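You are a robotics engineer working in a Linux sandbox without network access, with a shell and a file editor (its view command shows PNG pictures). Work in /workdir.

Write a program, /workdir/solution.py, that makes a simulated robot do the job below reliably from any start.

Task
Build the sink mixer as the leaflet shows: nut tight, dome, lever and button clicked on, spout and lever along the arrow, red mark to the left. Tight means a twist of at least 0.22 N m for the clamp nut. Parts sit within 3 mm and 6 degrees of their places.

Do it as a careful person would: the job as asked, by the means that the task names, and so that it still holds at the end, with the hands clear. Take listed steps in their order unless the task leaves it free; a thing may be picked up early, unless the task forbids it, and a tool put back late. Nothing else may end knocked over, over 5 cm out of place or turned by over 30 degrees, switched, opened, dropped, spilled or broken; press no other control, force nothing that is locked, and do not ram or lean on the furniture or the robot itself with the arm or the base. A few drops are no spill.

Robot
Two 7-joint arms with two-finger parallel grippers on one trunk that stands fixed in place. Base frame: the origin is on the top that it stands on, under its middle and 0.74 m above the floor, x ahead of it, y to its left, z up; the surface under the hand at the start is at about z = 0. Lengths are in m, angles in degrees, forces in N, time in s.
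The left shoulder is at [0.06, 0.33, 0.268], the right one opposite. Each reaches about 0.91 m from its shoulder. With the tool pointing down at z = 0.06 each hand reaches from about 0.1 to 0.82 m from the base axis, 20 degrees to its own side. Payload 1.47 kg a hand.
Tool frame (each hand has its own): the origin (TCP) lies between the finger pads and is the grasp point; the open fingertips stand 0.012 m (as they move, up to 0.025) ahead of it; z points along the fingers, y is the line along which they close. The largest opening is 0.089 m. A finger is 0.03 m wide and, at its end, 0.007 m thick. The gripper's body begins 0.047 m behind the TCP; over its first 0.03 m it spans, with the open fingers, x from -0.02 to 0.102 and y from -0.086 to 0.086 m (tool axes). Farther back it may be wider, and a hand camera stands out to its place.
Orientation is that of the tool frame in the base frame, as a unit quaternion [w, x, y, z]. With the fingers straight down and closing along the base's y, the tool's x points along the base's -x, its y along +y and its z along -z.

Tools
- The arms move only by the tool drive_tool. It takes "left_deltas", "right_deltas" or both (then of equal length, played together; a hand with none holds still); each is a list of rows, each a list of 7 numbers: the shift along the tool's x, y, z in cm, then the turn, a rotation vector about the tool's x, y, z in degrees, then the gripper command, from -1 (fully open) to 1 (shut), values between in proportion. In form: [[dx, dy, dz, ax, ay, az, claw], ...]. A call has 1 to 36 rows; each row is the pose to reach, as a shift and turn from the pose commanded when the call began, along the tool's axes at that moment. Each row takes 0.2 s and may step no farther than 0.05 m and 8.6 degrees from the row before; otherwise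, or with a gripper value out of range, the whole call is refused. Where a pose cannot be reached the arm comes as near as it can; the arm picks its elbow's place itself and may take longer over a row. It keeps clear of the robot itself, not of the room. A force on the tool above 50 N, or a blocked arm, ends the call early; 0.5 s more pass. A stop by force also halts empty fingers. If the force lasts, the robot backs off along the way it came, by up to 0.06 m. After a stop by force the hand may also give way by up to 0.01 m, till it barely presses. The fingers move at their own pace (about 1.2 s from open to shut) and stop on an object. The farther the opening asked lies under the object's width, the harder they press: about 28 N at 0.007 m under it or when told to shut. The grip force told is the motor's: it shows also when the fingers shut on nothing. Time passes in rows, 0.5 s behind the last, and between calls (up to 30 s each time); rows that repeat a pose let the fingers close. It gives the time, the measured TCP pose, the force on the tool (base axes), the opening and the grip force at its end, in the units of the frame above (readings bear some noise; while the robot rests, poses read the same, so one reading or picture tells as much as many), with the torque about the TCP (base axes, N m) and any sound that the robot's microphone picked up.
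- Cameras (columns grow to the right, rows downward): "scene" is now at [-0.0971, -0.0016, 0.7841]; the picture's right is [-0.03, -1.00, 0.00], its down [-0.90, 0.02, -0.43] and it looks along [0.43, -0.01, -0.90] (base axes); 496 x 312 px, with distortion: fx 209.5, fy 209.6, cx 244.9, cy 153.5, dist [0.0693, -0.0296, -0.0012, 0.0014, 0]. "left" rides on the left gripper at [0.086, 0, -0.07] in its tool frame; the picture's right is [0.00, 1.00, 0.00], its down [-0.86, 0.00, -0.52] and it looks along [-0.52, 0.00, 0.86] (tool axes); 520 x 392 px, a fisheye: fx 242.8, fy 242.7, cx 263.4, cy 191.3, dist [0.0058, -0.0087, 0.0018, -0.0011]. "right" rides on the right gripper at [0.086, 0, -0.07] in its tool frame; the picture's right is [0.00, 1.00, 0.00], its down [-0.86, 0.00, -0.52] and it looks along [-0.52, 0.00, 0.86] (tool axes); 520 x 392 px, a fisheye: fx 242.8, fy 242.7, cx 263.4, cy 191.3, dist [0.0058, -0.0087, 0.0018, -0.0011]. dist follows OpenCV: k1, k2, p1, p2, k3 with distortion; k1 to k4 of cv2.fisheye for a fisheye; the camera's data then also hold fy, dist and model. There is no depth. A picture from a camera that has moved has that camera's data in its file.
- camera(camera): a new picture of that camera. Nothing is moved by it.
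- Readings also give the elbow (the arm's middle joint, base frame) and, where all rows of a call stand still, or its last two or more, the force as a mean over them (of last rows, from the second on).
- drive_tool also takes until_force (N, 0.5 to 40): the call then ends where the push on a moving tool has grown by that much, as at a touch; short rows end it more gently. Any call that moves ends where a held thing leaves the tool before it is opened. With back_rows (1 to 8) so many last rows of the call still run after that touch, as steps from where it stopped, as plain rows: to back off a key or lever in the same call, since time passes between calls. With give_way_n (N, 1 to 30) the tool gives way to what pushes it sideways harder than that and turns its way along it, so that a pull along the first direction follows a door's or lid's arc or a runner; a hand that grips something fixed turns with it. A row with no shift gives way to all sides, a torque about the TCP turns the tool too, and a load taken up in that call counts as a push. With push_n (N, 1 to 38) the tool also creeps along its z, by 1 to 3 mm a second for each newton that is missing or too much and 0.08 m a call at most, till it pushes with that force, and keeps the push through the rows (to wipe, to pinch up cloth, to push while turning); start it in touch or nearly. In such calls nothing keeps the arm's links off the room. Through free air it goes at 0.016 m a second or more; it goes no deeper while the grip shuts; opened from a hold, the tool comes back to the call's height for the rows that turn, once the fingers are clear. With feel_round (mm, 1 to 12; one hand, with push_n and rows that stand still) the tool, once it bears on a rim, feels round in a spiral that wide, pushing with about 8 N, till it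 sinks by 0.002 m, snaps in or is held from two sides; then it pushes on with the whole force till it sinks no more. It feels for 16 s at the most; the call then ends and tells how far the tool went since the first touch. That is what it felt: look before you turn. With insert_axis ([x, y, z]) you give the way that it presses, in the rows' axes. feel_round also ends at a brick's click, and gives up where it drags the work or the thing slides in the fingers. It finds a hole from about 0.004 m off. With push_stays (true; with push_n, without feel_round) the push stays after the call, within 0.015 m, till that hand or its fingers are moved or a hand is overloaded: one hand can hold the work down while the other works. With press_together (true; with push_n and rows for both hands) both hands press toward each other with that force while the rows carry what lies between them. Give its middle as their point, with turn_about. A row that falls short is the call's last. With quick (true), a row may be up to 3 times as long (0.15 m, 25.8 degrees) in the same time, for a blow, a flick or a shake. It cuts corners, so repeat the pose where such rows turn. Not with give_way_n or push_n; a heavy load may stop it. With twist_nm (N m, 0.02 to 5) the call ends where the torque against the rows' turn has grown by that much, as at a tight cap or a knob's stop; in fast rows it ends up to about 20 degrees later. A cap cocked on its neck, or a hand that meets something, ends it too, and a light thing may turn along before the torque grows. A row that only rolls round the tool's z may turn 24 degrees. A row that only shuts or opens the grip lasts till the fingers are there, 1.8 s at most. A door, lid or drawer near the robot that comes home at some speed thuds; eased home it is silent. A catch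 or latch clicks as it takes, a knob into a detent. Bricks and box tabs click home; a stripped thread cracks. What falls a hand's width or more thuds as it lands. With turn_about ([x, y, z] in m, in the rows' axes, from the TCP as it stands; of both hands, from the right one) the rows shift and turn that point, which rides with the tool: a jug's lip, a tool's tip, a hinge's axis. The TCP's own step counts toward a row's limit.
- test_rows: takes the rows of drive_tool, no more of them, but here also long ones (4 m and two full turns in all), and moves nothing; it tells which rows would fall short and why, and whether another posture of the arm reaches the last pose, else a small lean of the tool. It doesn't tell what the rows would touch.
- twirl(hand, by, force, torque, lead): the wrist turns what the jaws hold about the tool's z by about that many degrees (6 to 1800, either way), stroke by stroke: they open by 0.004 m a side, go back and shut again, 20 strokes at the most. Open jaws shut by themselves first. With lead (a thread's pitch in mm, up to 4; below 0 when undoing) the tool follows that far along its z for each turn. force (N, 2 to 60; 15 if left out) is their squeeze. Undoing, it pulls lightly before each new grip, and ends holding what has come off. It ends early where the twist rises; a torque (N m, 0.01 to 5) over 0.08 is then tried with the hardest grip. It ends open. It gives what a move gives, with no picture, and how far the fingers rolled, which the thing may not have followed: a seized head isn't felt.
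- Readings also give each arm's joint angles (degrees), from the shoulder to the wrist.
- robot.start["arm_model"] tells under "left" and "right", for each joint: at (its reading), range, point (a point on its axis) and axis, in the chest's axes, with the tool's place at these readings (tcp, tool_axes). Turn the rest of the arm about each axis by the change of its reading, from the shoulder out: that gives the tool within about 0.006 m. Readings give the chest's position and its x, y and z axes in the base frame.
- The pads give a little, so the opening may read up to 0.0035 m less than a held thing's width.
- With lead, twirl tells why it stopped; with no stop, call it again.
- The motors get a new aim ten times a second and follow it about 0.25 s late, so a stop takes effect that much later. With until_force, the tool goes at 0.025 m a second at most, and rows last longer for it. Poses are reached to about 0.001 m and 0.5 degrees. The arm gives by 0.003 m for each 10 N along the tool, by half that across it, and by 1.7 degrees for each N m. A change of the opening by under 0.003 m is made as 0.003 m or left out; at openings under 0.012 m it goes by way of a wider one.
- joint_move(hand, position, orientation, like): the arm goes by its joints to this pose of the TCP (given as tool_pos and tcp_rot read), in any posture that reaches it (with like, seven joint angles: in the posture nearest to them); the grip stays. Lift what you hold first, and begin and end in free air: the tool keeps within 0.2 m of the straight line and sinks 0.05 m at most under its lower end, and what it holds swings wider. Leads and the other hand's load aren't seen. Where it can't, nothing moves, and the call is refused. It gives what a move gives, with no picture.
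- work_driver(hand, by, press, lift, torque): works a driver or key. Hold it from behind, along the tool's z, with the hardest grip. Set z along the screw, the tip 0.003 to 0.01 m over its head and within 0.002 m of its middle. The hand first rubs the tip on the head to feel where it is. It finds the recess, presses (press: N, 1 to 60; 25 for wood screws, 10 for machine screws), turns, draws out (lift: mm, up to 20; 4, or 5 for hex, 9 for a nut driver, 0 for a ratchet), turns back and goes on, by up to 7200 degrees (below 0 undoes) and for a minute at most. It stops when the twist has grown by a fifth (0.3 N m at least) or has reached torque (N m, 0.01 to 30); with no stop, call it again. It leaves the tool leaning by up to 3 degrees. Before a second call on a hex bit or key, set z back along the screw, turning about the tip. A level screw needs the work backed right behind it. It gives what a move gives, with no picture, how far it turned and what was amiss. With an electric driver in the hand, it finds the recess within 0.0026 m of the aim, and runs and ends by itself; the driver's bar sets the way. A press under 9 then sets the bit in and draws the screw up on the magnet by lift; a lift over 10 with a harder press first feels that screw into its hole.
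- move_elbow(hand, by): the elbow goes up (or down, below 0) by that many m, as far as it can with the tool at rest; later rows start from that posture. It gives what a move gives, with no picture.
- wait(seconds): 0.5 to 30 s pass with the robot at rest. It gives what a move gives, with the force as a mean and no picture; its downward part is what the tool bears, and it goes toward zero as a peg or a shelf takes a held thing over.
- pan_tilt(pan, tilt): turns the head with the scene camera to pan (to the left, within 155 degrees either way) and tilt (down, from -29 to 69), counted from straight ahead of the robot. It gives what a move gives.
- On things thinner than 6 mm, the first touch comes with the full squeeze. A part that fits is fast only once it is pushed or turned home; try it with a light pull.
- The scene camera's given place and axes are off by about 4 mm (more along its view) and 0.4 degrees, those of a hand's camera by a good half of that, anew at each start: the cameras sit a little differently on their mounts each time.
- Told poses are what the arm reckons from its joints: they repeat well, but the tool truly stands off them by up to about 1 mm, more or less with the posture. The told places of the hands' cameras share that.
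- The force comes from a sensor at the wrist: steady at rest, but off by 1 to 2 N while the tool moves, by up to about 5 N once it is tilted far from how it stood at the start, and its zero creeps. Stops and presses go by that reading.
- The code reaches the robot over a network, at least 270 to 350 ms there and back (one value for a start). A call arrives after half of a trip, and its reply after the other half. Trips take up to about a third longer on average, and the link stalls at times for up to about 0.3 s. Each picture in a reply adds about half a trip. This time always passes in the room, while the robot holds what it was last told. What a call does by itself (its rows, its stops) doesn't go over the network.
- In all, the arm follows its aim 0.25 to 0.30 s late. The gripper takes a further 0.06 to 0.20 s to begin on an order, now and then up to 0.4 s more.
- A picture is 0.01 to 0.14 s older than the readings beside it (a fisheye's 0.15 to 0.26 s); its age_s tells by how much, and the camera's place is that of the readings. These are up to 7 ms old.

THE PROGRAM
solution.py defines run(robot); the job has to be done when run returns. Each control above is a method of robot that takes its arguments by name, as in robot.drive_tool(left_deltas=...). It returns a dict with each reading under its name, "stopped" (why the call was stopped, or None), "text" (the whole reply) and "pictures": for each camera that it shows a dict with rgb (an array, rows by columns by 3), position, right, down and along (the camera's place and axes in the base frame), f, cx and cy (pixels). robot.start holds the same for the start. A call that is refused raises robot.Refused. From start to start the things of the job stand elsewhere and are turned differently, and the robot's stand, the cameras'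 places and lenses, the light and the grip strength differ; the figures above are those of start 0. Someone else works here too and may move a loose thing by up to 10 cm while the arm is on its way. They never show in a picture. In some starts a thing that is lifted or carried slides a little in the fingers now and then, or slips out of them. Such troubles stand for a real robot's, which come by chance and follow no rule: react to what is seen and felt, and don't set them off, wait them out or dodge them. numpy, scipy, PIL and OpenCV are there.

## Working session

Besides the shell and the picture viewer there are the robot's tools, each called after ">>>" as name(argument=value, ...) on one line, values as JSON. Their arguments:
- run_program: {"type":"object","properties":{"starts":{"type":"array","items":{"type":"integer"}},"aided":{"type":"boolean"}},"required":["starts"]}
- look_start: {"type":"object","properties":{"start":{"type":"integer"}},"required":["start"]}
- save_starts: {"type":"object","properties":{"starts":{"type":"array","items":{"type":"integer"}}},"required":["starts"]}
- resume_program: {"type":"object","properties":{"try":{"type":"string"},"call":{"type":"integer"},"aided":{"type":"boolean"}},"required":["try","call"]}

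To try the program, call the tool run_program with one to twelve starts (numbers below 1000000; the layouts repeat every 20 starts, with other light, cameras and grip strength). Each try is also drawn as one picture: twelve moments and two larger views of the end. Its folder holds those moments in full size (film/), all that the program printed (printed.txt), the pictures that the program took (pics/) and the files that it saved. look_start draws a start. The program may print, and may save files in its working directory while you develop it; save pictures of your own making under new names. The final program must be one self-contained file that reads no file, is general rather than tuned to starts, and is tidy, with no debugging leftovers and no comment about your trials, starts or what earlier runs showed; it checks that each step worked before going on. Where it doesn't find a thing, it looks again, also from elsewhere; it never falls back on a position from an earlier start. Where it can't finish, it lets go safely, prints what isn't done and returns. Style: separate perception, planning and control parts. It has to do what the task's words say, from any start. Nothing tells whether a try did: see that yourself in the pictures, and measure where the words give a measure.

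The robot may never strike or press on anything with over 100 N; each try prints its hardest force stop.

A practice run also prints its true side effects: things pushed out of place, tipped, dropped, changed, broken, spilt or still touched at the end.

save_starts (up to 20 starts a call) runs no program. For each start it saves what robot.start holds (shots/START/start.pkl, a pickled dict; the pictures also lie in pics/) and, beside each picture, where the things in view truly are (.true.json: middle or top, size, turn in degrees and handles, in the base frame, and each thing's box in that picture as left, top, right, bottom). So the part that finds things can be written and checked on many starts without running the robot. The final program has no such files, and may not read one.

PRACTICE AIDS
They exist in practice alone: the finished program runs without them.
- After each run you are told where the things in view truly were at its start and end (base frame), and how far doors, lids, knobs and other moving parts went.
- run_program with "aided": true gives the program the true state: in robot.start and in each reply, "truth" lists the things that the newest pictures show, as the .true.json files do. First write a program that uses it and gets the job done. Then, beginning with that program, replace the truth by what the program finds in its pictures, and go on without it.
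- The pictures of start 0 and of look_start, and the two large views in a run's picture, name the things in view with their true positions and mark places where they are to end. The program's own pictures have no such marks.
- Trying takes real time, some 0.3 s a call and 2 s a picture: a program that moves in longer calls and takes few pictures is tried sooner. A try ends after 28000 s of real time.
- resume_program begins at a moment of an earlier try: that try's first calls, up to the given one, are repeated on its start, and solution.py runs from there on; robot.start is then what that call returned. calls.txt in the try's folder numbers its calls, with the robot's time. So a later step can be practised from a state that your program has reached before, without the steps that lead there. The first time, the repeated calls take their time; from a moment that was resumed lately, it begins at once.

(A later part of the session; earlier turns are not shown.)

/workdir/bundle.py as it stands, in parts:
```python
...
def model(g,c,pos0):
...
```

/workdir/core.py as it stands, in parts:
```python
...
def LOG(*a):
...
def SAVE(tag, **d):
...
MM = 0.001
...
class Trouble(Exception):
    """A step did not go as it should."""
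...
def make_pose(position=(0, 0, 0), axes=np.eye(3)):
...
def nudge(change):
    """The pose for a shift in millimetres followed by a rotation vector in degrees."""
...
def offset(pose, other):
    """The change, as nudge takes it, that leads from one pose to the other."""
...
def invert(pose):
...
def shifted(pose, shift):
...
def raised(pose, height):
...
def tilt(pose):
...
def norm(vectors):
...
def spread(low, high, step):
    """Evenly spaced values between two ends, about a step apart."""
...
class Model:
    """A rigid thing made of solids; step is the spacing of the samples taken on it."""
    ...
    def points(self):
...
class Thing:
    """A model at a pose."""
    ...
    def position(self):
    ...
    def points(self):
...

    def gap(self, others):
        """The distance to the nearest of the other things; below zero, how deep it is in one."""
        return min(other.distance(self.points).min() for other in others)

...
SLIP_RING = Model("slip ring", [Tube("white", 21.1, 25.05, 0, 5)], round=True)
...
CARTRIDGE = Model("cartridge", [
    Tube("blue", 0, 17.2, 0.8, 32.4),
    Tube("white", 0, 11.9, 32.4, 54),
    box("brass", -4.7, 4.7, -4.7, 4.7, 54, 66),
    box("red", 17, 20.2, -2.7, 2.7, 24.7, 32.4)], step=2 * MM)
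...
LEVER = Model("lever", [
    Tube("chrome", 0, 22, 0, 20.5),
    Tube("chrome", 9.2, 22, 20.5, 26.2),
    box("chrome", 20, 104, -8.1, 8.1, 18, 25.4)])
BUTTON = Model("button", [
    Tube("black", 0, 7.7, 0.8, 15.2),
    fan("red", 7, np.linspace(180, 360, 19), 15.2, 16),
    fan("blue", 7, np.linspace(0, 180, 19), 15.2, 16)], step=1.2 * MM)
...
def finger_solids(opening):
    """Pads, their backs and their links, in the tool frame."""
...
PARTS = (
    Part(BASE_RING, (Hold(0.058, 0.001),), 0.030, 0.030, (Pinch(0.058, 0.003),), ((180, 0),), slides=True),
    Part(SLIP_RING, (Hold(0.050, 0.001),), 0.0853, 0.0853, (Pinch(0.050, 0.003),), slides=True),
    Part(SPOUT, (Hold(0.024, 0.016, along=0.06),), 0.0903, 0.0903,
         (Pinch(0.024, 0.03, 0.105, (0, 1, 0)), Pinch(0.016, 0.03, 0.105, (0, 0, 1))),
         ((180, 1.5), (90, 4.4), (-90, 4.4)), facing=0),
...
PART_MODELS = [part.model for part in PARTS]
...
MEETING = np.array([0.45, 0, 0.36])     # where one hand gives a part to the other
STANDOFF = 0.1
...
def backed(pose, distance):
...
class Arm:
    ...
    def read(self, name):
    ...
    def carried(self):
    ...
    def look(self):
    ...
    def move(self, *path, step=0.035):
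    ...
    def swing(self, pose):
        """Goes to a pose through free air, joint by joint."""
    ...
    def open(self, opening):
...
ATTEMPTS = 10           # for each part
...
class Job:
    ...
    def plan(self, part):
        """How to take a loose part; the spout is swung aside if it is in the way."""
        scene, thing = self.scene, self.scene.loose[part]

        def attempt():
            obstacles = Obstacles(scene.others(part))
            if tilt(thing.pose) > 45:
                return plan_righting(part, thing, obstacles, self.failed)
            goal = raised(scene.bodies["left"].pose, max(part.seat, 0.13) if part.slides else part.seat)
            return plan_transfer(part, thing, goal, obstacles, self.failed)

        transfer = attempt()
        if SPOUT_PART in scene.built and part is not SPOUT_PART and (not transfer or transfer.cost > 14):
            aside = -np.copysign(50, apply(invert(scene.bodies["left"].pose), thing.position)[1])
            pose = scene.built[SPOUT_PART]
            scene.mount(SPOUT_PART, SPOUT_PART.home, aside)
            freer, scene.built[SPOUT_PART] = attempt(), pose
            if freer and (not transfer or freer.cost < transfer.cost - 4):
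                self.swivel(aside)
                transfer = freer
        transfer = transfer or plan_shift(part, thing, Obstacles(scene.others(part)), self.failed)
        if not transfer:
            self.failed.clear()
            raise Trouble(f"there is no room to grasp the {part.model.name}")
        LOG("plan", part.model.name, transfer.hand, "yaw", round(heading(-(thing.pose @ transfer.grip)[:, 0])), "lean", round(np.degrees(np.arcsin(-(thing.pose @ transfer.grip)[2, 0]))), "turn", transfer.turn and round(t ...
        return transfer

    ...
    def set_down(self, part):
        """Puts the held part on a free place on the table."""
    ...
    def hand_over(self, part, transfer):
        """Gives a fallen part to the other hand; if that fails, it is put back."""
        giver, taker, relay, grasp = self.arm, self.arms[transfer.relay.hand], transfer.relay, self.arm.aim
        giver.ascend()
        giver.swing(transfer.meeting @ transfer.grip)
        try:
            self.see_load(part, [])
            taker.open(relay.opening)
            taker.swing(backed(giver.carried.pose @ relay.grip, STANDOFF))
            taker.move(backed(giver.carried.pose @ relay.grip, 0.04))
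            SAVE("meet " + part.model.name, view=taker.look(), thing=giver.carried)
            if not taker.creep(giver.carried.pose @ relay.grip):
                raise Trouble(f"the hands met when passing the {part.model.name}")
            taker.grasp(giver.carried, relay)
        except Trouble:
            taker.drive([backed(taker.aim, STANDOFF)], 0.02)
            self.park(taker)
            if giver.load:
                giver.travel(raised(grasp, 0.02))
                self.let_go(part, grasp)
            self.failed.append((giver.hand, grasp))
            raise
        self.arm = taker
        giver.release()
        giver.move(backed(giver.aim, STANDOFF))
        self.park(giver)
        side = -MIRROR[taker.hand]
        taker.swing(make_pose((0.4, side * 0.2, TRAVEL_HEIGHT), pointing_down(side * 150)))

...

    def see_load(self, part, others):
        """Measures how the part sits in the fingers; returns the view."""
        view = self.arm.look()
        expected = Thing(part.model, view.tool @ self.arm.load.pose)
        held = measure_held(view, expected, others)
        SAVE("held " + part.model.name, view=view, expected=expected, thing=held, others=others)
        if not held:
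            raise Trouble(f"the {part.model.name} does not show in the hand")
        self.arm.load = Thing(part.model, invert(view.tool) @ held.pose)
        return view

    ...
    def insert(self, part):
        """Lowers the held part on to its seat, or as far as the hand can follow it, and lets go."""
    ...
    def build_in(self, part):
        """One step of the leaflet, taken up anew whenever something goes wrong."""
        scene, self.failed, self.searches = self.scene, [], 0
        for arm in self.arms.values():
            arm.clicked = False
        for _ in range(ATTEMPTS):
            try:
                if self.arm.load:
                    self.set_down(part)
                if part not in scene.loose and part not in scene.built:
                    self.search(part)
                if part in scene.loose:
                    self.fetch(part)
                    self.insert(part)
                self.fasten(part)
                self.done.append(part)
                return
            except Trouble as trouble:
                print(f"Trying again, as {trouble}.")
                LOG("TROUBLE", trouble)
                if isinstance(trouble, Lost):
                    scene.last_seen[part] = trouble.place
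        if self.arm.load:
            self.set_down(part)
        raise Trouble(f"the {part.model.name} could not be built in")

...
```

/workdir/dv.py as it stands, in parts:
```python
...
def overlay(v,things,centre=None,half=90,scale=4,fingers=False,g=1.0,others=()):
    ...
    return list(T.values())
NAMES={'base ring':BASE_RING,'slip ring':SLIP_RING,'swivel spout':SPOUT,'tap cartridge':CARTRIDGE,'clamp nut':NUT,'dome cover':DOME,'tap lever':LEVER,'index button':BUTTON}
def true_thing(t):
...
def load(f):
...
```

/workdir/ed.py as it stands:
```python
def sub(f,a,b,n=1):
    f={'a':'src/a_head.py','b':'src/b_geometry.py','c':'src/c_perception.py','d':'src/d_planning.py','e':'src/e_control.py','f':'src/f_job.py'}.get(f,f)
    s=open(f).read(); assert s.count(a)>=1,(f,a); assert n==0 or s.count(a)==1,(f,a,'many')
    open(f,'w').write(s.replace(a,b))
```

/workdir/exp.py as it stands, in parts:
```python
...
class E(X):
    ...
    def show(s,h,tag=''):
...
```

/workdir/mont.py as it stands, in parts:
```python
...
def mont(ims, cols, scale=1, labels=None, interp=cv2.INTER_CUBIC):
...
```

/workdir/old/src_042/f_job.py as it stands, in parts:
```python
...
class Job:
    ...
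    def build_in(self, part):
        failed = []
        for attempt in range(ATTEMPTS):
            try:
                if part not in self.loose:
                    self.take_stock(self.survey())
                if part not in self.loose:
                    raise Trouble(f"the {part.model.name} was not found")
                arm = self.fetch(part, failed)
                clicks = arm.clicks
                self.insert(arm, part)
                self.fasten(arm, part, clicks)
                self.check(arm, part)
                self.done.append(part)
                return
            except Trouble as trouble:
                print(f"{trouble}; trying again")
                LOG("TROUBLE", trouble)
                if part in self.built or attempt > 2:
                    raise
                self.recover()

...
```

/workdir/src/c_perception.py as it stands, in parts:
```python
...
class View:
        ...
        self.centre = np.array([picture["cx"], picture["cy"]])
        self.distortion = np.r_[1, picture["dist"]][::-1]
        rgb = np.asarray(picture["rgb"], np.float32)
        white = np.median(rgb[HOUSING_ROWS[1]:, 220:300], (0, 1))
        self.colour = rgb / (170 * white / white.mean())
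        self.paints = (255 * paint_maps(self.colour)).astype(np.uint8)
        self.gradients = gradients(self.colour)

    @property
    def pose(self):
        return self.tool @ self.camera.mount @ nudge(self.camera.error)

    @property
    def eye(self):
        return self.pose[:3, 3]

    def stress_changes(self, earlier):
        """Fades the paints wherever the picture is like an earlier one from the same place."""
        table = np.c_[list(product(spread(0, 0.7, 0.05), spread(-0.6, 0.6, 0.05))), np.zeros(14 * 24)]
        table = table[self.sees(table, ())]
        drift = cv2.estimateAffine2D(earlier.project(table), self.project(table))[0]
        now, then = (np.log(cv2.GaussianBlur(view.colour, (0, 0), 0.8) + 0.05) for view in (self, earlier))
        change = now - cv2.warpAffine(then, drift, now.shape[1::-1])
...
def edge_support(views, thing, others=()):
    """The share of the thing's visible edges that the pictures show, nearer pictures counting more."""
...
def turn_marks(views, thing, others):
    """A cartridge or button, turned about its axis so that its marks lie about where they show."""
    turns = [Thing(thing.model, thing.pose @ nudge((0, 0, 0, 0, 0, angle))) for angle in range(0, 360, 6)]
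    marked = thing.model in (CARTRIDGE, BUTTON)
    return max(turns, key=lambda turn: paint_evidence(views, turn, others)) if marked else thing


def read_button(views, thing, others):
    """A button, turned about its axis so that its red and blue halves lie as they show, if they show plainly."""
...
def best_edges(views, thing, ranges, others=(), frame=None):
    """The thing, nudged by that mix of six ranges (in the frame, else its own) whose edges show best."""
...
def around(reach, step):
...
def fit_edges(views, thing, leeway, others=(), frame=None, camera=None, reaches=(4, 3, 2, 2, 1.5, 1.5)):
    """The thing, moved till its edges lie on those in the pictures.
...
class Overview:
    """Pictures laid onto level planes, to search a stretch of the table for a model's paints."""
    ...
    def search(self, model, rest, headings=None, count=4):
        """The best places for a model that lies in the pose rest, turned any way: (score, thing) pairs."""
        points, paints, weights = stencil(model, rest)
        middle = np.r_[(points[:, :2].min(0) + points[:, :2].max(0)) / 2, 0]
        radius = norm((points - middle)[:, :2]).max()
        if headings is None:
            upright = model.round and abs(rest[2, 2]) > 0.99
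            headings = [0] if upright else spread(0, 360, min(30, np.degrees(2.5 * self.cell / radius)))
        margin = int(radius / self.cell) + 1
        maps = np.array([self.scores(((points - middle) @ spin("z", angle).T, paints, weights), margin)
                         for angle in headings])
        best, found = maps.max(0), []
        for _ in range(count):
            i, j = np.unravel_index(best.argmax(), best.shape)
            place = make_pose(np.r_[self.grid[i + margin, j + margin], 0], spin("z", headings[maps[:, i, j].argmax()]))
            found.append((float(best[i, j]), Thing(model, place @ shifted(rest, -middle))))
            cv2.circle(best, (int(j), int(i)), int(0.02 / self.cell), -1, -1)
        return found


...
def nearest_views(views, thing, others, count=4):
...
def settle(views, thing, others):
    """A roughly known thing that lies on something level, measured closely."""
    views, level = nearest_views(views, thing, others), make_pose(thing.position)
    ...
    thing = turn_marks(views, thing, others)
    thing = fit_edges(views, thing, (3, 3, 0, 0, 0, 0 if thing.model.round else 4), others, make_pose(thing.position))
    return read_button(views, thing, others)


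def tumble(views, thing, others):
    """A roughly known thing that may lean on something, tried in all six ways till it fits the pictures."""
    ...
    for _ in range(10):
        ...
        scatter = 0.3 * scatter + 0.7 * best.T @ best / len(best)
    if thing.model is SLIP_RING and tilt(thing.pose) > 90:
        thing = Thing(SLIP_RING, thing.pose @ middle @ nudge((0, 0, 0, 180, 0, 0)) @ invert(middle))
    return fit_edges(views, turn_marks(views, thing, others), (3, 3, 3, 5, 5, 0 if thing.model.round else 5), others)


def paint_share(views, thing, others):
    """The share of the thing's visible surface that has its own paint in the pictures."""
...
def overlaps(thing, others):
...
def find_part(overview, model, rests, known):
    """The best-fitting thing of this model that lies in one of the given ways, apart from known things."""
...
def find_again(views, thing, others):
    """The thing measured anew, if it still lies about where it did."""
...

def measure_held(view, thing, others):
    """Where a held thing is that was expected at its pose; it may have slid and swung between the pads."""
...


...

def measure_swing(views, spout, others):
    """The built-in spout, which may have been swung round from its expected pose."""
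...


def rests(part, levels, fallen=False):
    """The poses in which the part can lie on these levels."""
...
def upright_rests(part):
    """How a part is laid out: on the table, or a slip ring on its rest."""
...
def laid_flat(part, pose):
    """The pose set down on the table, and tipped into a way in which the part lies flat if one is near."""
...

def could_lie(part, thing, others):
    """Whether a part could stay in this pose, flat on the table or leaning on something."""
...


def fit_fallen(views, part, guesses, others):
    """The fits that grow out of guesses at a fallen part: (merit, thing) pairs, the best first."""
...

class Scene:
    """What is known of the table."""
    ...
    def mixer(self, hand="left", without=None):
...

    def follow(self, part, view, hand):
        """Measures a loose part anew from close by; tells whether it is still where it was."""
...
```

```bash
cd /workdir; for s in 500 512; do grep -E "^(closely|again|cand)" runs/051_start$s/log.txt | tail -9 | sed 's/  */ /g'; done; f(){ ls runs/051_start$1/*$2*.pkl | sed -n "$3p"; }; H=70 S=215 python3 t14.py $(f 503 confirm_lever 1) $(f 516 confirm_spout 1) $(f 516 confirm_slip 1) $(f 518 confirm_base 1) $(f 518 confirm_spout 1) $(f 518 confirm_cart 1)  $(f 518 check_lever 1) ; grep -B8 -A12 "hands met" runs/051_start516/log.txt | sed 's/  */ /g' | cut -c1-200
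```

```text
cand cartridge 0.82 0.63 [ 298.23 -108.06 17.19] 104.0
closely cartridge [ -0.03 -0.23 -0.24 0.32 0.06 -36. ]
again cartridge 0.66
cand cartridge 0.77 0.64 [ 298.16 -108.26 17.19] -76.6
closely cartridge [-0.01 0.01 0.09 0.09 0.04 6. ]
again cartridge 0.66
cand cartridge 0.73 0.64 [ 297.61 -108.51 17.19] -76.1
cand cartridge 0.59 0.34 [ 264.91 -116.7 17.19] -76.1
closely cartridge [-0.08 0.19 0.61 -0.36 0.13 84. ]
again button 0.74
cand button 0.74 0.46 [ 247.47 -303.82 7.7 ] 172.7
closely button [ -0.07 -0.11 0.05 -0.06 -0.13 168. ]
again button 0.74
cand button 0.71 0.6 [ 243.13 -293.74 7.7 ] 76.2
closely button [ 0.02 0.07 0.25 0.43 0.18 -84. ]
again button 0.73
cand button 0.73 0.62 [ 243.32 -294.2 7.7 ] -101.0
closely button [ 0.01 -0. -0.35 0.05 0.22 -24. ]
 r drive 582.1 [ 412.4 -112.2 419.2] e [-0.46 -0.2 -0.25] w 0.0387 F [ 0.1 0.2 -0.6] 
 r joint 585.5 [ 304.7 -503.4 320.4] e [-0.11 0.01 0.4 ] w 0.0387 F [-0.5 -0.1 -0.1] 
 r drive 586.7 [ 299.9 -499.7 320.1] e [-0.1 0.3 0.1] w 0.0387 F [-0.1 0. -0.3] 
 l joint 589.3 [376.1 145.8 279.6] e [ 0.49 -0.05 -0.4 ] w 0.0168 F [-0.4 0.4 -1.9] 
 l drive 591.8 [375.9 146.4 55.2] e [0.29 0.55 0.02] w 0.0168 F [-0.4 0.5 -1.5] 
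 l drive 595.0 [375.5 146. 35.6] e [0. 0. 0.] w 0.0168 F [-0.2 0.6 -1.5] {'until_force': 3} ["stopped in row 12 (left hand): the force on the tool changed by as much as was asked; the commanded pose n
 l drive 596.5 [375.8 145.9 35.7] e [ 0.3 -0.1 0.1] w 0.0283 F [-0.4 0.5 0.9] 
 l drive 598.3 [375.8 146.3 115.3] e [ 0.3 0.3 -0.3] w 0.0283 F [-0.2 0.4 0.7] 
TROUBLE the hands met when passing the spout
TROUBLE there is no room to grasp the spout
TROUBLE there is no room to grasp the spout
TROUBLE there is no room to grasp the spout
TROUBLE there is no room to grasp the spout
TROUBLE there is no room to grasp the spout
TROUBLE there is no room to grasp the spout
TROUBLE there is no room to grasp the spout
TROUBLE there is no room to grasp the spout
FAILED
 l drive 600.7 [375.7 145.9 279.9] e [ 0.2 -0.1 -0.1] w 0.0283 F [-0.2 0.7 0.2] 
 l joint 603.1 [304.5 504.1 320.1] e [-0.31 0.69 0.1 ] w 0.0283 F [-0.5 0. 0.6] 
 l drive 604.4 [300.2 500.3 319.9] e [ 0.2 0.3 -0.1] w 0.0283 F [-0.4 0.7 0.6] 
```

View /workdir/v/show.png

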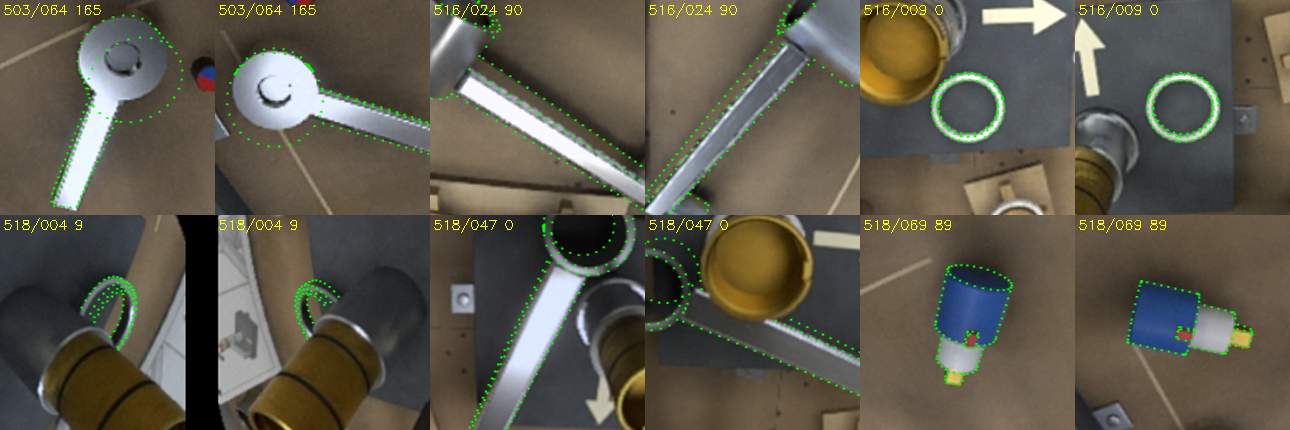

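```bash
cd /workdir; ls runs/051_start516/*.pkl | tail -6; grep -B22 "hands met" runs/051_start516/log.txt | head -15 | sed 's/  */ /g' | cut -c1-200; grep "^fallen spout" runs/051_start516/log.txt | tail -14 | sed 's/  */ /g'; cat > /tmp/a.py <<'E'
import sys; sys.path.insert(0,'/workdir')
from dv import *
ims=[]
d=load('runs/051_start516/024*')
for v in d['views'][:2]: ims.append(overlay(v,[d['thing']],d['thing'].middle,130,2))
for f in ['runs/051_start516/027*','runs/051_start516/028*']:
    d=load(f); ims.append(overlay(d['view'],[d['thing']],d['thing'].middle,130,2))
cv2.imwrite('v/show.png',cv2.resize(mont(ims,4,1,['']*4),None,fx=0.66,fy=0.66,interpolation=cv2.INTER_AREA))
E
python3 /tmp/a.py
```

```text
runs/051_start516/023_search_spout.pkl
runs/051_start516/024_confirm_spout.pkl
runs/051_start516/025_look_spout.pkl
runs/051_start516/026_look_spout.pkl
runs/051_start516/027_held_spout.pkl
runs/051_start516/028_meet_spout.pkl
again spout 0.56
cand spout 0.77 0.31 [434.97 236.49 25.05] -106.1
cand spout 0.6 0.41 [429.15 219.38 25.05] -106.8
closely spout [-1.3 -0.1 -0.24 0.01 -0.12 0. ]
 l drive 560.2 [375.6 145.5 35.3] e [-0.01 -0.35 0.12] w 0.0345 F [-0.7 0.8 0.3] {'until_force': 5} 
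 l drive 561.9 [375.2 145.6 35.4] e [-0.41 -0.25 0.22] w 0.0168 F [-1.6 0.8 0.9] 
 l drive 563.5 [375.3 146. 100.3] e [-0.31 0.15 0.3 ] w 0.0168 F [-0.4 0.4 -1.9] 
 l drive 565.8 [375.5 146. 280.3] e [-0.11 0.15 0.3 ] w 0.0168 F [-0.3 0.7 -2.1] 
 l joint 568.4 [472.3 8.4 363.7] e [ 0.17 -0.74 -0.21] w 0.0168 F [-1.5 0. -3. ] 
held spout [0.37 0.52] [-0.26 -0. 0.02 0.01 -0.06 0.02] [-7.06 -0.03 17.38 0.01 -9.01 -0.08]
 r drive 571.5 [ 300.3 -500.1 319.7] e [ 0.3 -0.1 -0.3] w 0.0387 F [-0.3 0. 0. ] 
 r joint 574.9 [413.7 -99.6 406.4] e [ 0.17 -0.11 0.19] w 0.0387 F [-0.2 -0.1 0.3] 
 r drive 576.5 [418.9 -56.8 363.8] e [ 0.6 0.24 -0.28] w 0.0387 F [-0.4 -0.1 0. ] 
 r drive 579.9 [420.9 -40.9 349.6] e [0. 0. 0.] w 0.0387 F [ 0. -0.3 0.5] {'until_force': 5} ["stopped in row 11 (right hand): the force on the tool changed by as much as was asked; the commanded pose
 r drive 582.1 [ 412.4 -112.2 419.2] e [-0.46 -0.2 -0.25] w 0.0387 F [ 0.1 0.2 -0.6] 
fallen spout [0.15 0.49] True [393.06 180.24 19.85] 90
fallen spout [0.03 0.26] True [389.48 151.63 25.58] 125
fallen spout [0.14 0.49] True [393.08 180.31 19.85] 90
fallen spout [0.02 0.22] False [395.5 175.83 22.39] 104
fallen spout [0.01 0.1 ] True [386.14 181.92 36.69] 19
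fallen spout [0.03 0.23] True [392.06 177.59 23.79] 90
fallen spout [0.02 0.26] False [395.97 173.61 36.06] 153
fallen spout [0. 0.04] False [435.44 165.95 71.27] 107
fallen spout [0.02 0.26] False [378.39 166.4 21.76] 72
fallen spout [0. 0.09] False [403.09 172.55 71.24] 92
fallen spout [0.09 0.4 ] True [392.69 179.16 19.85] 90
fallen spout [0.01 0.16] True [389.9 178.23 24.13] 0
fallen spout [0.02 0.23] False [392.67 178.44 19.85] 90
fallen spout [0.01 0.18] False [377.64 169.67 19.85] 90
```

View /workdir/v/show.png

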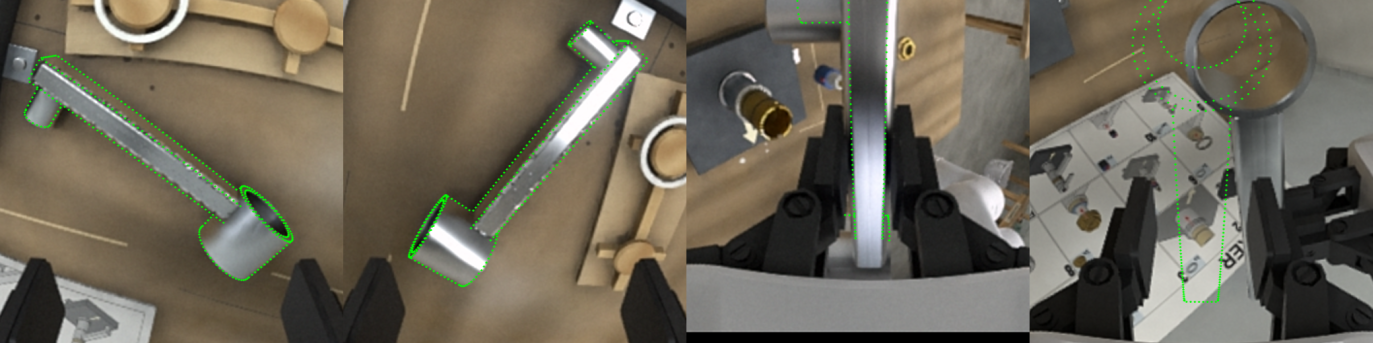

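```bash
cd /workdir; grep -B4 "slipped" runs/051_start518/log.txt | sed 's/  */ /g' | cut -c1-200; grep -E "^(seated lever|share)" runs/051_start518/log.txt | tail -4| sed 's/  */ /g';  grep -E "^(seated cart)" -A1 runs/051_start507/log.txt | sed 's/  */ /g'; cat > /tmp/a.py <<'E'
import sys; sys.path.insert(0,'/workdir')
from dv import *
ims=[]
for f in [sorted(glob.glob('runs/051_start518/*check_lever*'))[0],sorted(glob.glob('runs/051_start507/*check_cart*'))[0],sorted(glob.glob('runs/051_start503/*check_cart*'))[0]]:
    d=load(f)
    for v in d['views'][:2]: ims.append(cv2.resize(overlay(v,[],d['expected'].middle,110,1),(215,215)))
cv2.imwrite('v/show.png',mont(ims,6,1,['']*6))
E
python3 /tmp/a.py
```

```text
closely spout [-0.17 0.17 -0. 0. -0. -0.05]
 l drive 935.0 [325.2 67.7 78.3] e [-0.11 -0.36 0.05] w 0.042 F [-0.8 -0.5 1. ] {'until_force': 5} 
 l drive 936.6 [325.1 67.8 78.4] e [-0.21 -0.26 0.15] w 0.0239 F [-0.6 -0.3 1.3] 
 l drive 941.0 [382.6 239.3 94.8] e [0. 0. 0.] w 0.0 F [-0.7 -0.8 1.1] ['heard: thud', 'stopped in row 18 (left hand): the held thing left the tool; the commanded pose is now the measured one']
TROUBLE the spout slipped out of the fingers
--
 r drive 1450.8 [ 424.3 -172.7 34.9] e [0.33 0.04 0.36] w 0.0349 F [ 0.6 0.2 -0.1] 
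 r drive 1452.4 [ 423.8 -172.7 100. ] e [-0.17 0.04 -0. ] w 0.0349 F [ 0.6 0.6 -0.9] 
 r drive 1454.6 [ 424.1 -173.2 280.3] e [ 0.13 -0.46 0.3 ] w 0.0349 F [ 0.6 0.7 -1. ] 
 r joint 1456.7 [ 439.8 -117.6 311.6] e [0. 0. 0.] w 0.0 F [0.7 1.1 0.1] ['heard: thud', 'stopped (right hand): the held thing left the tool; the commanded pose is now the measured one']
TROUBLE the cartridge slipped out of the fingers
--
closely cartridge [ 0.58 -0.2 0. -0. 0. -0.69]
 l drive 1773.5 [400.5 199.2 62. ] e [-0.25 -0.05 -0.1 ] w 0.0428 F [-0.8 -0.3 1.3] {'until_force': 5} 
 l drive 1775.1 [400.6 199.2 62.1] e [-0.15 -0.05 -0. ] w 0.0239 F [-0.8 -0.3 1.4] 
 l drive 1778.2 [389.5 146.1 109.2] e [0. 0. 0.] w 0.0 F [-0.5 -0.1 1.3] ['stopped in row 12 (left hand): the held thing left the tool; the commanded pose is now the measured one']
TROUBLE the cartridge slipped out of the fingers
seated lever [0.13 0.26] [ 0.17 -0.05 0.88 -0.04 0.38 1.08] [11.1 3.12 0.92 5.56 19.24 -0.12]
share 0.65 -3.6 -0.9
seated lever [0.11 0.24] [-0.01 0.07 0.02 -0.09 -0.09 1.17] [10.67 2.65 1.99 6.18 19.31 0.81]
share 0.66 -3.4 -0.0
seated cartridge [0.13 0.22] [-0.06 -0.03 -0.01 0.03 0.01 0.06] [-3.01 6.95 -2.88 20.21 -1.11 1.12]
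share 0.29 -8.1 -0.9
--
seated cartridge [0.12 0.22] [-0.11 -0.12 -0.05 0.2 -0.13 0.56] [-3. 6.9 -2.34 20.72 -1.14 2.05]
share 0.26 -7.7 -1.0
--
seated cartridge [0.13 0.66] [-0.1 -0.09 -0.17 0.19 -0.12 0.72] [-1.28 0.18 23.27 -2.16 13.8 -2.41]
share 0.73 -0.1 -0.9
--
seated cartridge [0.69 0.69] [-0.08 -0.21 -0.68 0.04 -0.21 0.32] [-0.01 -0.53 -0.83 -0.36 -0.38 0.47]
share 0.72 -1.0 -1.0
```

View /workdir/v/show.png

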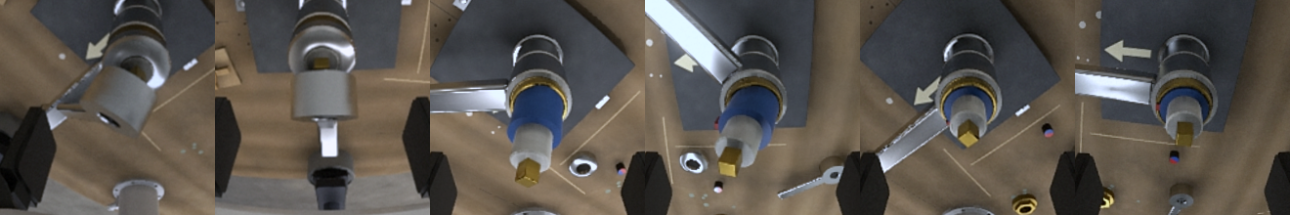

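```bash
cd /workdir; python3 - <<'E'
from ed import sub
sub('c','''    """A cartridge or button, turned about its axis so that its marks lie about where they show."""
    turns = [Thing(thing.model, thing.pose @ nudge((0, 0, 0, 0, 0, angle))) for angle in range(0, 360, 6)]
    marked = thing.model in (CARTRIDGE, BUTTON)
''','''    """An upright cartridge or button, turned about its axis so that its marks lie about where they show."""
    turns = [Thing(thing.model, thing.pose @ nudge((0, 0, 0, 0, 0, angle))) for angle in range(0, 360, 6)]
    marked = thing.model in (CARTRIDGE, BUTTON) and tilt(thing.pose) < 45
''')
sub('c','''        if headings is None:
            upright = model.round and abs(rest[2, 2]) > 0.99
            headings = [0] if upright else spread(0, 360, min(30, np.degrees(2.5 * self.cell / radius)))
''','''        if headings is None:
            step = min(30, np.degrees(2.5 * self.cell / radius))
            headings = spread(0, 360, step) if Thing(model, rest).has_heading else [0]
''')
sub('b','''    def gap(self, others):
        """The distance to''','''    @property
    def has_heading(self):
        """Whether a turn about the vertical makes a difference."""
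        return not self.model.round or abs(self.pose[2, 2]) < 0.99

    def gap(self, others):
        """The distance to''')
sub('c','''(3, 3, 0, 0, 0, 0 if thing.model.round else 4), others''','''(3, 3, 0, 0, 0, 4 if thing.has_heading else 0), others''')
s=open('src/c_perception.py').read()
a=s.index('def measure_held'); b=s.index('def measure_swing')
s=s[:a]+'''def measure_held(views, thing, others):
    """Where a thing is that the first view's hand holds; it may have slid and swung between the pads."""
    axes, twist = views[0].tool[:3, :3], 0 if thing.model.round or thing.model is BUTTON else 3
    pads = make_pose(thing.position, axes)
    kept = fit_edges(views, thing, (2, 0.5, 0.25, 0.2, 0.3, twist), others, pads)
    slid = best_edges(views, thing, (around(15, 1), [0], around(15, 1.5), [0], around(15, 3), [0]), others, pads)
    slid = fit_edges(views, slid, (3, 0.5, 3, 0.2, 3, twist), others, make_pose(slid.position, axes))
    supports = [edge_support(views, fit, others) for fit in (kept, slid)]
    LOG("held", thing.model.name, np.round(supports, 2), *(offset(pads, make_pose(f.position, f.pose[:3, :3] @ thing.pose[:3, :3].T @ pads[:3, :3])) for f in (kept, slid)))
    if max(supports) > 0.15:
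        moved = supports[1] > 1.2 * supports[0] or norm(kept.position - thing.position) > 2 * MM
        return read_button(views, slid if moved else kept, others)


def measure_seated(views, thing, others, reach):
    """A part on the mixer, which may have stayed up to reach above its expected pose; None if it doesn't show."""
    def support(fit):
        return edge_support(views, fit, others) if paint_share(views, fit, others) > 0.17 else 0

    twist = 0 if thing.model.round else 5
    kept = fit_edges(views, thing, (0.3, 0.3, 1, 0.5, 0.5, twist), others, reaches=(3, 2, 1.5, 1.5))
    high = max((Thing(thing.model, raised(thing.pose, height)) for height in np.arange(0, reach, 2 * MM)), key=support)
    high = best_edges(views, high, (around(8, 2),) * 3 + (around(20, 10),) * 2 + ([0],), others)
    astray = [fit_edges(views, high, (2, 2, 2, 5, 5, twist), others)]
    if max(support(kept), support(astray[0])) < 0.33:
        astray += [tumble(views, Thing(thing.model, raised(thing.pose, share * reach) @ nudge((x, 0, 0, 0, 3 * x, 0))), others)
                   for share, x in product((0.2, 0.6, 1), (-6, 0, 6, 12))]
    astray = [fit for fit in astray if fit.gap(others) > min(0, kept.gap(others)) - 3 * MM]
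    best = max([kept, *astray], key=lambda fit: support(fit) * (1.25 if fit is kept else 1))
    LOG("seated", thing.model.name, np.round([support(kept), max(map(support, astray), default=0)], 2), offset(thing.pose, kept.pose), offset(thing.pose, best.pose), round(paint_share(views, best, others), 2))
    return read_button(views, best, others) if support(best) > 0.28 else None


'''+s[b:]
a=s.index('def fit_fallen'); b=s.index('class Scene')
s=s[:a]+'''def guess_fallen(overview, part, last_seen, others, count):
    """So many rough guesses at how a fallen part lies, on the table, on the plate or in between."""
    guesses = [(0.3 * norm(thing.position - last_seen) - score, thing)
               for rest in rests(part, (0, 0.015, 0.03), fallen=True)
               for score, thing in overview.search(part.model, rest, count=count // 2)]
    return [thing for _, thing in sorted(guesses, key=lambda pair: pair[0]) if not overlaps(thing, others)][:count]


def fit_fallen(views, part, guesses, others):
    """The fits that grow out of guesses at a fallen part: (merit, thing) pairs, the best first."""
    leaning, fits = [tumble(views, guess, others) for guess in guesses], []
    flat = [settle(views, Thing(part.model, raised(laid_flat(part, thing.pose), level)), others)
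            for thing, level in product(guesses + leaning, (0, 0.03)) if abs(thing.points[:, 2].min() - level) < 8 * MM]
    for thing in flat + leaning:
        near = nearest_views(views, thing, others)
        second_best = sorted([0] + [edge_support([view], thing, others) for view in near])[-2]
        likelihood = (1.2 if thing in flat else 1) * (1 if could_lie(part, thing, others) else 0.5)
        merit = second_best ** 2 * paint_share(near, thing, others) * likelihood
        LOG("fallen", part.model.name, np.round([merit, second_best], 2), could_lie(part, thing, others), thing.middle * 1000, round(tilt(thing.pose)))
        if not any(norm(other.position - thing.position) < 0.02 for other in others if other.model in PART_MODELS):
            fits.append((merit, thing))
    return sorted(fits, key=lambda fit: -fit[0])


'''+s[b:]
a=s.index('    def follow(')
s=s[:a]+'''    def surroundings(self, views, thing, margin, hand):
        """An overview of the table round a thing."""
        middle = thing.middle[:2]
        reach = norm(thing.points[:, :2] - middle).max() + margin
        return Overview(views, middle - reach, middle + reach, 2.5 * MM, self.mixer(hand))

    def forget(self, part):
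        """Counts a loose part as missing."""
        self.last_seen[part] = self.loose.pop(part).position

    def follow(self, part, view, hand):
        """Measures a loose part anew from close by; tells whether it is still where it was."""
        before, others = self.loose[part], self.others(part, hand)
        ways = [shifted(before.pose, before.position * (-1, -1, 0))] + upright_rests(part)[1:]
        again = find_again([view], before, others)
        anew = find_part(self.surroundings([view], before, 0.12, hand), part.model, ways, others)
        thing = max(filter(None, (again, anew)), default=None,
                    key=lambda fit: edge_support([view], fit, others) * (1.1 if fit is again else 1))
        SAVE("look " + part.model.name, view=view, thing=thing, before=before, others=others)
        if not thing:
            self.forget(part)
            raise Trouble(f"the {part.model.name} is no longer where it was seen")
        self.loose[part] = thing
        change = offset(before.pose, thing.pose)
        LOG("closely", part.model.name, change)
        return norm(change[:3]) < 6 and norm(change[3:]) < 12

    def track(self, views):
        """Sees which loose parts are still in their places, and looks for those that aren't."""
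        overview = self.overview(views)
        for part in [part for part, thing in self.loose.items() if not find_again(views, thing, self.others(part))]:
            LOG("moved", part.model.name)
            if thing := find_part(overview, part.model, upright_rests(part), self.others(part)):
                self.loose[part] = thing

    def suspects(self, part, views):
        """What could be a missing part, the likeliest first."""
        others, found = self.others(part), []
        guesses = guess_fallen(self.overview(views), part, self.last_seen.get(part, MEETING), others, 12)
        for merit, thing in fit_fallen(views, part, guesses, others):
            if merit > 0.02 and all(norm(thing.middle - other.middle) > 0.05 for other in found):
                found.append(thing)
        return found[:3]

    def confirm(self, part, suspect, views, hand):
        """Tells from close by whether the suspect is the part, and notes how it lies."""
        others, middle = self.others(part, hand), make_pose(part.model.points.mean(0))
        guesses = [Thing(part.model, suspect.pose @ middle @ nudge((0, 0, 0, *turn, 0)) @ invert(middle))
                   for turn in ((0, 0), (90, 0), (180, 0), (-90, 0), (0, 90), (0, 180), (0, -90))]
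        guesses += guess_fallen(self.surroundings(views, suspect, 0.05, hand), part, suspect.position, others, 5)
        fits = fit_fallen(views, part, guesses, others)
        SAVE("confirm " + part.model.name, views=views, suspect=suspect, thing=fits[0][1] if fits else None, others=others)
        if fits and fits[0][0] > 0.07:
            self.loose[part] = fits[0][1]
        return part in self.loose


'''
open('src/c_perception.py','w').write(s)
sub('f','''            self.failed.clear()
            raise Trouble(f"there is no room''','''            self.failed.clear()
            scene.forget(part)
            raise Trouble(f"there is no room''')
sub('f','''            self.see_load(part, [])
            taker.open(relay.opening)
            taker.swing(backed(giver.carried.pose @ relay.grip, STANDOFF))
''','''            taker.open(relay.opening)
            taker.swing(backed(giver.carried.pose @ relay.grip, STANDOFF))
            self.see_load(part, [Thing(Model("fingers", finger_solids(giver.opening)), giver.pose)], taker.look())
            taker.move(backed(giver.carried.pose @ relay.grip, STANDOFF))
''')
sub('f','''    def see_load(self, part, others):
        """Measures how the part sits in the fingers; returns the view."""''','''    def see_load(self, part, others, *more_views):
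        """Measures how the part sits in the fingers; returns that hand's view."""''')
sub('f','held = measure_held(view, expected, others)','held = measure_held([view, *more_views], expected, others)')
sub('f','''SAVE("held " + part.model.name, view=view, expected''','''SAVE("held " + part.model.name, view=view, more=more_views, expected''')
sub('f','''        for _ in range(ATTEMPTS):
            try:
                if self.arm.load:
                    self.set_down(part)
''','''        for attempt in range(ATTEMPTS):
            try:
                if self.arm.load:
                    self.set_down(part)
                elif attempt % 4 == 3 and part in scene.loose:
                    scene.forget(part)
''')
E
python3 build.py; cat > t19.py <<'E'
import sys,time
from dv import *
import core
P={p.model.name:p for p in PARTS}
ims=[]
for pat in sys.argv[1:]:
  for f in sorted(glob.glob(pat)):
    d=load(f); e=d['expected']; part=P[e.model.name]; t0=time.time()
    top=max(o.points[:,2].max() for o in d['others']); home=[p.home for p in PARTS if p.model is e.model]; home=min(home,key=lambda h:abs(h-e.position[2]))
    t=measure_seated(d['views'],e,d['others'],max(0.01,top-home))
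    print(f.split('start')[1][:7],e.model.name,t and (offset(e.pose,t.pose).round(1),round(edge_support(d['views'],t,d['others']),2),round(t.gap(d['others'])*1000,1)),int(time.time()-t0),flush=True)
    if t: ims+=[cv2.resize(overlay(v,[t],e.middle,110,2,others=d['others']),(215,215),interpolation=cv2.INTER_AREA) for v in d['views']]
if ims: cv2.imwrite('v/show.png',mont(ims[:12],6,1,['']*12))
E
(python3 t17.py 'runs/051_start503/064*' 'runs/051_start516/0*confirm*' 'runs/051_start518/*confirm*' > /tmp/o1 & python3 t19.py $(ls runs/051_start518/*check_lever* | head -2) $(ls runs/051_start507/*check_cart* | head -3) $(ls runs/051_start512/*check_butt* | head -1) > /tmp/o2; wait; cat /tmp/o1 /tmp/o2)
```

```text
518/120 lever None 12
518/125 lever None 10
507/039 cartridge (array([-1.3, -0.1, 23. , -2.6, 13.9, -3.3]), np.float64(0.67), np.float64(-0.1)) 20
507/041 cartridge (array([-1.5, -0.1, 23.1, -2.7, 13.9, -4. ]), np.float64(0.66), np.float64(-0.2)) 19
507/044 cartridge (array([-1.3,  0.2, 23.3, -2.2, 13.8, -2.4]), np.float64(0.66), np.float64(-0.1)) 5
512/060 button None 8Traceback (most recent call last):
  File "/workdir/t17.py", line 12, in <module>
    ok=sc.confirm(part,s,d['views'],'left'); core.fit_fallen=old
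  File "/workdir/core.py", line 1057, in confirm
    guesses += guess_fallen(self.surroundings(views, suspect, 0.05, hand), part, suspect.position, others, 5)
                            ~~~~~~~~~~~~~~~~~^^^^^^^^^^^^^^^^^^^^^^^^^^^^
  File "/workdir/core.py", line 1012, in surroundings
    return Overview(views, middle - reach, middle + reach, 2.5 * MM, self.mixer(hand))
                                                                     ~~~~~~~~~~^^^^^^
  File "/workdir/core.py", line 979, in mixer
    body = self.bodies[hand]
           ~~~~~~~~~~~^^^^^^
KeyError: 'left'
```

View /workdir/v/show.png

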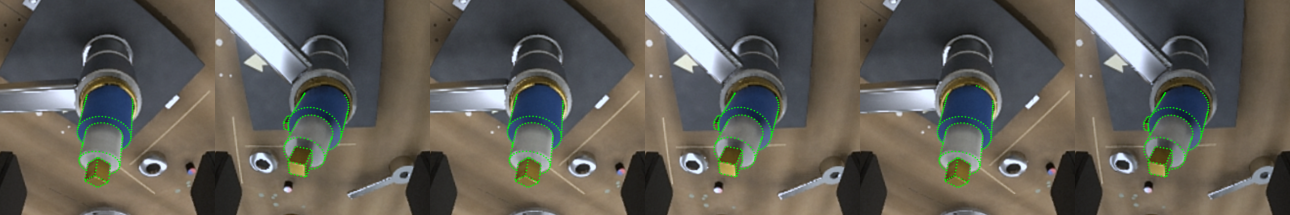

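```bash
cd /workdir; sed -i 's/sc=Scene(); sc.others=lambda \*a:d\[.others.\]$/sc=Scene(); sc.others=lambda *a:d["others"]; sc.mixer=lambda *a:[o for o in d["others"] if o.model is BODY or o.model in PART_MODELS and o.position[2]>0.028]/' t17.py; cat > /tmp/a.py <<'E'
import sys; sys.path.insert(0,'/workdir')
from dv import *
d=load('runs/051_start518/120*'); e=d['expected']; V=d['views']; O=d['others']; ims=[]
for h,x,p in [(0.003,12,36),(0.008,12,36),(0.013,12,36),(0.008,6,18),(0.005,18,40),(0.01,18,30)]:
    t=tumble(V,Thing(LEVER,raised(e.pose,h)@nudge((x,0,0,0,p,0))),O)
    print(h,x,p,offset(e.pose,t.pose).round(1),round(edge_support(V,t,O),2),round(paint_share(V,t,O),2),round(t.gap(O)*1000,1))
    ims+=[cv2.resize(overlay(v,[t],e.middle,110,2,others=O),(215,215),interpolation=cv2.INTER_AREA) for v in V]
cv2.imwrite('v/show.png',mont(ims[:12],6,1,['']*12))
E
(python3 t17.py 'runs/051_start503/064*' 'runs/051_start516/0*confirm*' 'runs/051_start518/0*confirm*' > /tmp/o1 & python3 /tmp/a.py; wait; cat /tmp/o1)
```

```text
0.003 12 36 [  11.8  -11.8    9.9 -125.2   15.5   10.6] 0.14 0.78 -7.3
0.008 12 36 [   9.6  -11.4    6.4 -118.7   17.     3.7] 0.13 0.75 -6.2
0.013 12 36 [ -1.1   6.3 -31.8  24.2  16.8  -3.7] 0.18 0.78 -14.2
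0.008 6 18 [  7.2   6.7 -49.3  15.2  11.9  -2.8] 0.14 0.74 -8.9
0.005 18 40 [14.5  2.3 -0.4  1.6 36.4 -0.9] 0.31 0.68 -5.8
0.01 18 30 [ 12.7 -11.4   5.1 -91.4  20.4   9.3] 0.2 0.78 -9.4
503/064 | lever  | 1 | 0.11 t165 z14.7 | 0.11 t165 z15.7 | 0.10 t164 z15.8
516/009 | slip r | 1 | 0.76 t0 z30.0 | 0.76 t178 z30.0 | 0.75 t0 z30.0
516/024 | spout  | 1 | 0.11 t90 z0.0 | 0.11 t90 z0.0 | 0.11 t90 z0.0
518/004 | base r | 1 | 0.22 t180 z30.0 | 0.22 t180 z30.0 | 0.22 t180 z30.0
518/029 | base r | 1 | 0.26 t180 z0.0 | 0.26 t180 z0.0 | 0.26 t179 z0.0
518/047 | spout  | 1 | 0.19 t0 z27.4 | 0.19 t0 z27.4 | 0.19 t0 z27.4
518/051 | spout  | 1 | 0.14 t0 z-0.0 | 0.14 t0 z0.0 | 0.14 t0 z0.0
518/060 | slip r | 1 | 0.54 t170 z0.0 | 0.53 t11 z0.2 | 0.53 t170 z0.0
518/069 | cartri | 1 | 0.46 t89 z0.0 | 0.46 t90 z0.0 | 0.46 t90 z-0.0
518/073 | cartri | 1 | 0.37 t89 z-0.0 | 0.35 t89 z0.5 | 0.35 t89 z0.0
518/094 | cartri | 1 | 0.38 t0 z0.8 | 0.38 t0 z0.8 | 0.38 t0 z0.8
```

View /workdir/v/show.png

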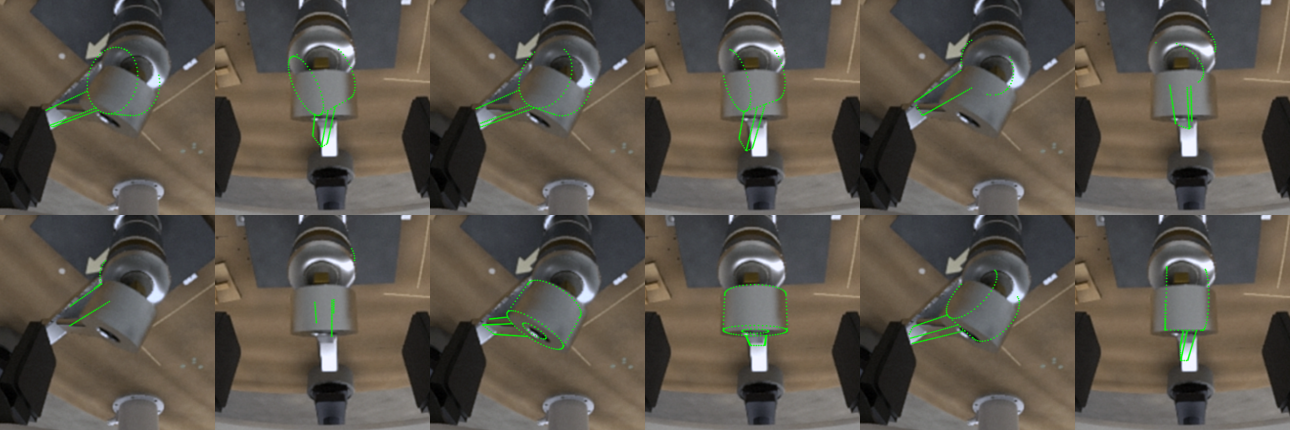

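```bash
cd /workdir; python3 - <<'E'
from ed import sub
s=open('src/c_perception.py').read()
a=s.index('def measure_seated'); b=s.index('def measure_swing')
s=s[:a]+'''def measure_seated(views, thing, others, reach):
    """A part on the mixer, which may have stayed up to reach above its expected pose; None if it doesn't show."""
    def support(fit):
        return edge_support(views, fit, others) if paint_share(views, fit, others) > 0.17 else 0

    def guess(height, droop=0):
        return Thing(thing.model, raised(thing.pose, height) @ nudge((droop / 3, 0, 0, 0, droop, 0)))

    def astray(guesses):
        ranges = (around(8, 2),) * 3 + (around(20, 10),) * 2 + ([0],)
        fits = [fit_edges(views, best_edges(views, each, ranges, others), (2, 2, 2, 5, 5, twist), others)
                for each in guesses]
        return [fit for fit in fits if fit.gap(others) > min(0, kept.gap(others)) - 2 * MM]

    twist = 0 if thing.model.round else 5
    kept = fit_edges(views, thing, (0.3, 0.3, 1, 0.5, 0.5, twist), others, reaches=(3, 2, 1.5, 1.5))
    fits = [kept, *astray([max(map(guess, np.arange(0, reach, 2 * MM)), key=support)])]
    if max(map(support, fits)) < 0.33:
        fits += astray(guess(height, droop) for height, droop in product(spread(0, reach, 0.01), (0, 25, 45)))
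    best = max(fits, key=lambda fit: support(fit) * (1.25 if fit is kept else 1))
    LOG("seated", thing.model.name, np.round([support(kept), max(map(support, fits[1:]), default=0)], 2), offset(thing.pose, kept.pose), offset(thing.pose, best.pose), round(paint_share(views, best, others), 2))
    return read_button(views, best, others) if support(best) > 0.28 else None


'''+s[b:]
s=s.replace('''    if thing.model is SLIP_RING and tilt(thing.pose) > 90:
        thing = Thing(SLIP_RING, thing.pose @ middle @ nudge((0, 0, 0, 180, 0, 0)) @ invert(middle))
''','')
s=s.replace('''            self.loose[part] = fits[0][1]
''','''            thing = fits[0][1]
            self.loose[part] = rolled(thing, 180, 0) if part.model is SLIP_RING and tilt(thing.pose) > 90 else thing
''')
s=s.replace('''        others, middle = self.others(part, hand), make_pose(part.model.points.mean(0))
        guesses = [Thing(part.model, suspect.pose @ middle @ nudge((0, 0, 0, *turn, 0)) @ invert(middle))
                   for turn in ((0, 0), (90, 0), (180, 0), (-90, 0), (0, 90), (0, 180), (0, -90))]
''','''        others = self.others(part, hand)
        guesses = [rolled(suspect, *turn) for turn in ((0, 0), (90, 0), (180, 0), (-90, 0), (0, 90), (0, 180), (0, -90))]
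''')
s=s.replace('''def could_lie(''','''def rolled(thing, about_x, about_y):
    """The thing turned over about its middle."""
    middle = make_pose(thing.model.points.mean(0))
    return Thing(thing.model, thing.pose @ middle @ nudge((0, 0, 0, about_x, about_y, 0)) @ invert(middle))


def could_lie(''')
open('src/c_perception.py','w').write(s)
E
python3 build.py
cat > /tmp/a.py <<'E'
import sys; sys.path.insert(0,'/workdir')
from dv import *
d=load('runs/051_start503/064*'); V=d['views']; O=d['others']; ims=[]
t=true_thing(dict(name='tap lever',yaw=-44,centre=[0.292,-0.249],foot_top_z=[0]))
for t in (settle(V,t,O),d['thing']):
    print((t.position*1000).round(),[round(edge_support([v],t,O),2) for v in V],round(paint_share(V,t,O),2),t.gap(O))
    ims+=[cv2.resize(overlay(v,[t],t.middle,90,2,others=O),(320,320),interpolation=cv2.INTER_AREA) for v in V]
cv2.imwrite('v/show2.png',mont(ims[:8],4,1,['']*8))
print((d['suspect'].position*1000).round(),tilt(d['suspect'].pose))
E
(python3 /tmp/a.py > /tmp/o1 & python3 t19.py $(ls runs/051_start518/*check_lever* | head -2) $(ls runs/051_start507/*check_cart* | head -3) $(ls runs/051_start512/*check_butt* | head -1) > /tmp/o2; wait; cat /tmp/o1 /tmp/o2)
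```

```text
[ 321. -220.    0.] [np.float64(0.59), np.float64(0.52), np.float64(0.47), np.float64(0.51)] 0.62 0.0008
[ 324. -224.   48.] [np.float64(0.34), np.float64(0.36), np.float64(0.39), np.float64(0.42)] 0.71 0.003769946184950433
[ 321. -220.   29.] 169.81383971426447
518/120 lever (array([11.4,  2.3,  4.2, -0.7, 35.8, -0. ]), np.float64(0.35), np.float64(-0.9)) 18
518/125 lever (array([12.4,  3. ,  3.6,  1.5, 33.9, -0.6]), np.float64(0.35), np.float64(-2.0)) 18
507/039 cartridge (array([-1.2,  0.2, 23. , -2. , 13.8, -2. ]), np.float64(0.66), np.float64(-0.1)) 44
507/041 cartridge (array([-1.4,  0.1, 23.1, -2.3, 13.8, -2.6]), np.float64(0.65), np.float64(-0.2)) 43
507/044 cartridge (array([-1.3,  0.2, 23.3, -2.2, 13.8, -2.4]), np.float64(0.66), np.float64(-0.1)) 6
512/060 button None 12
```

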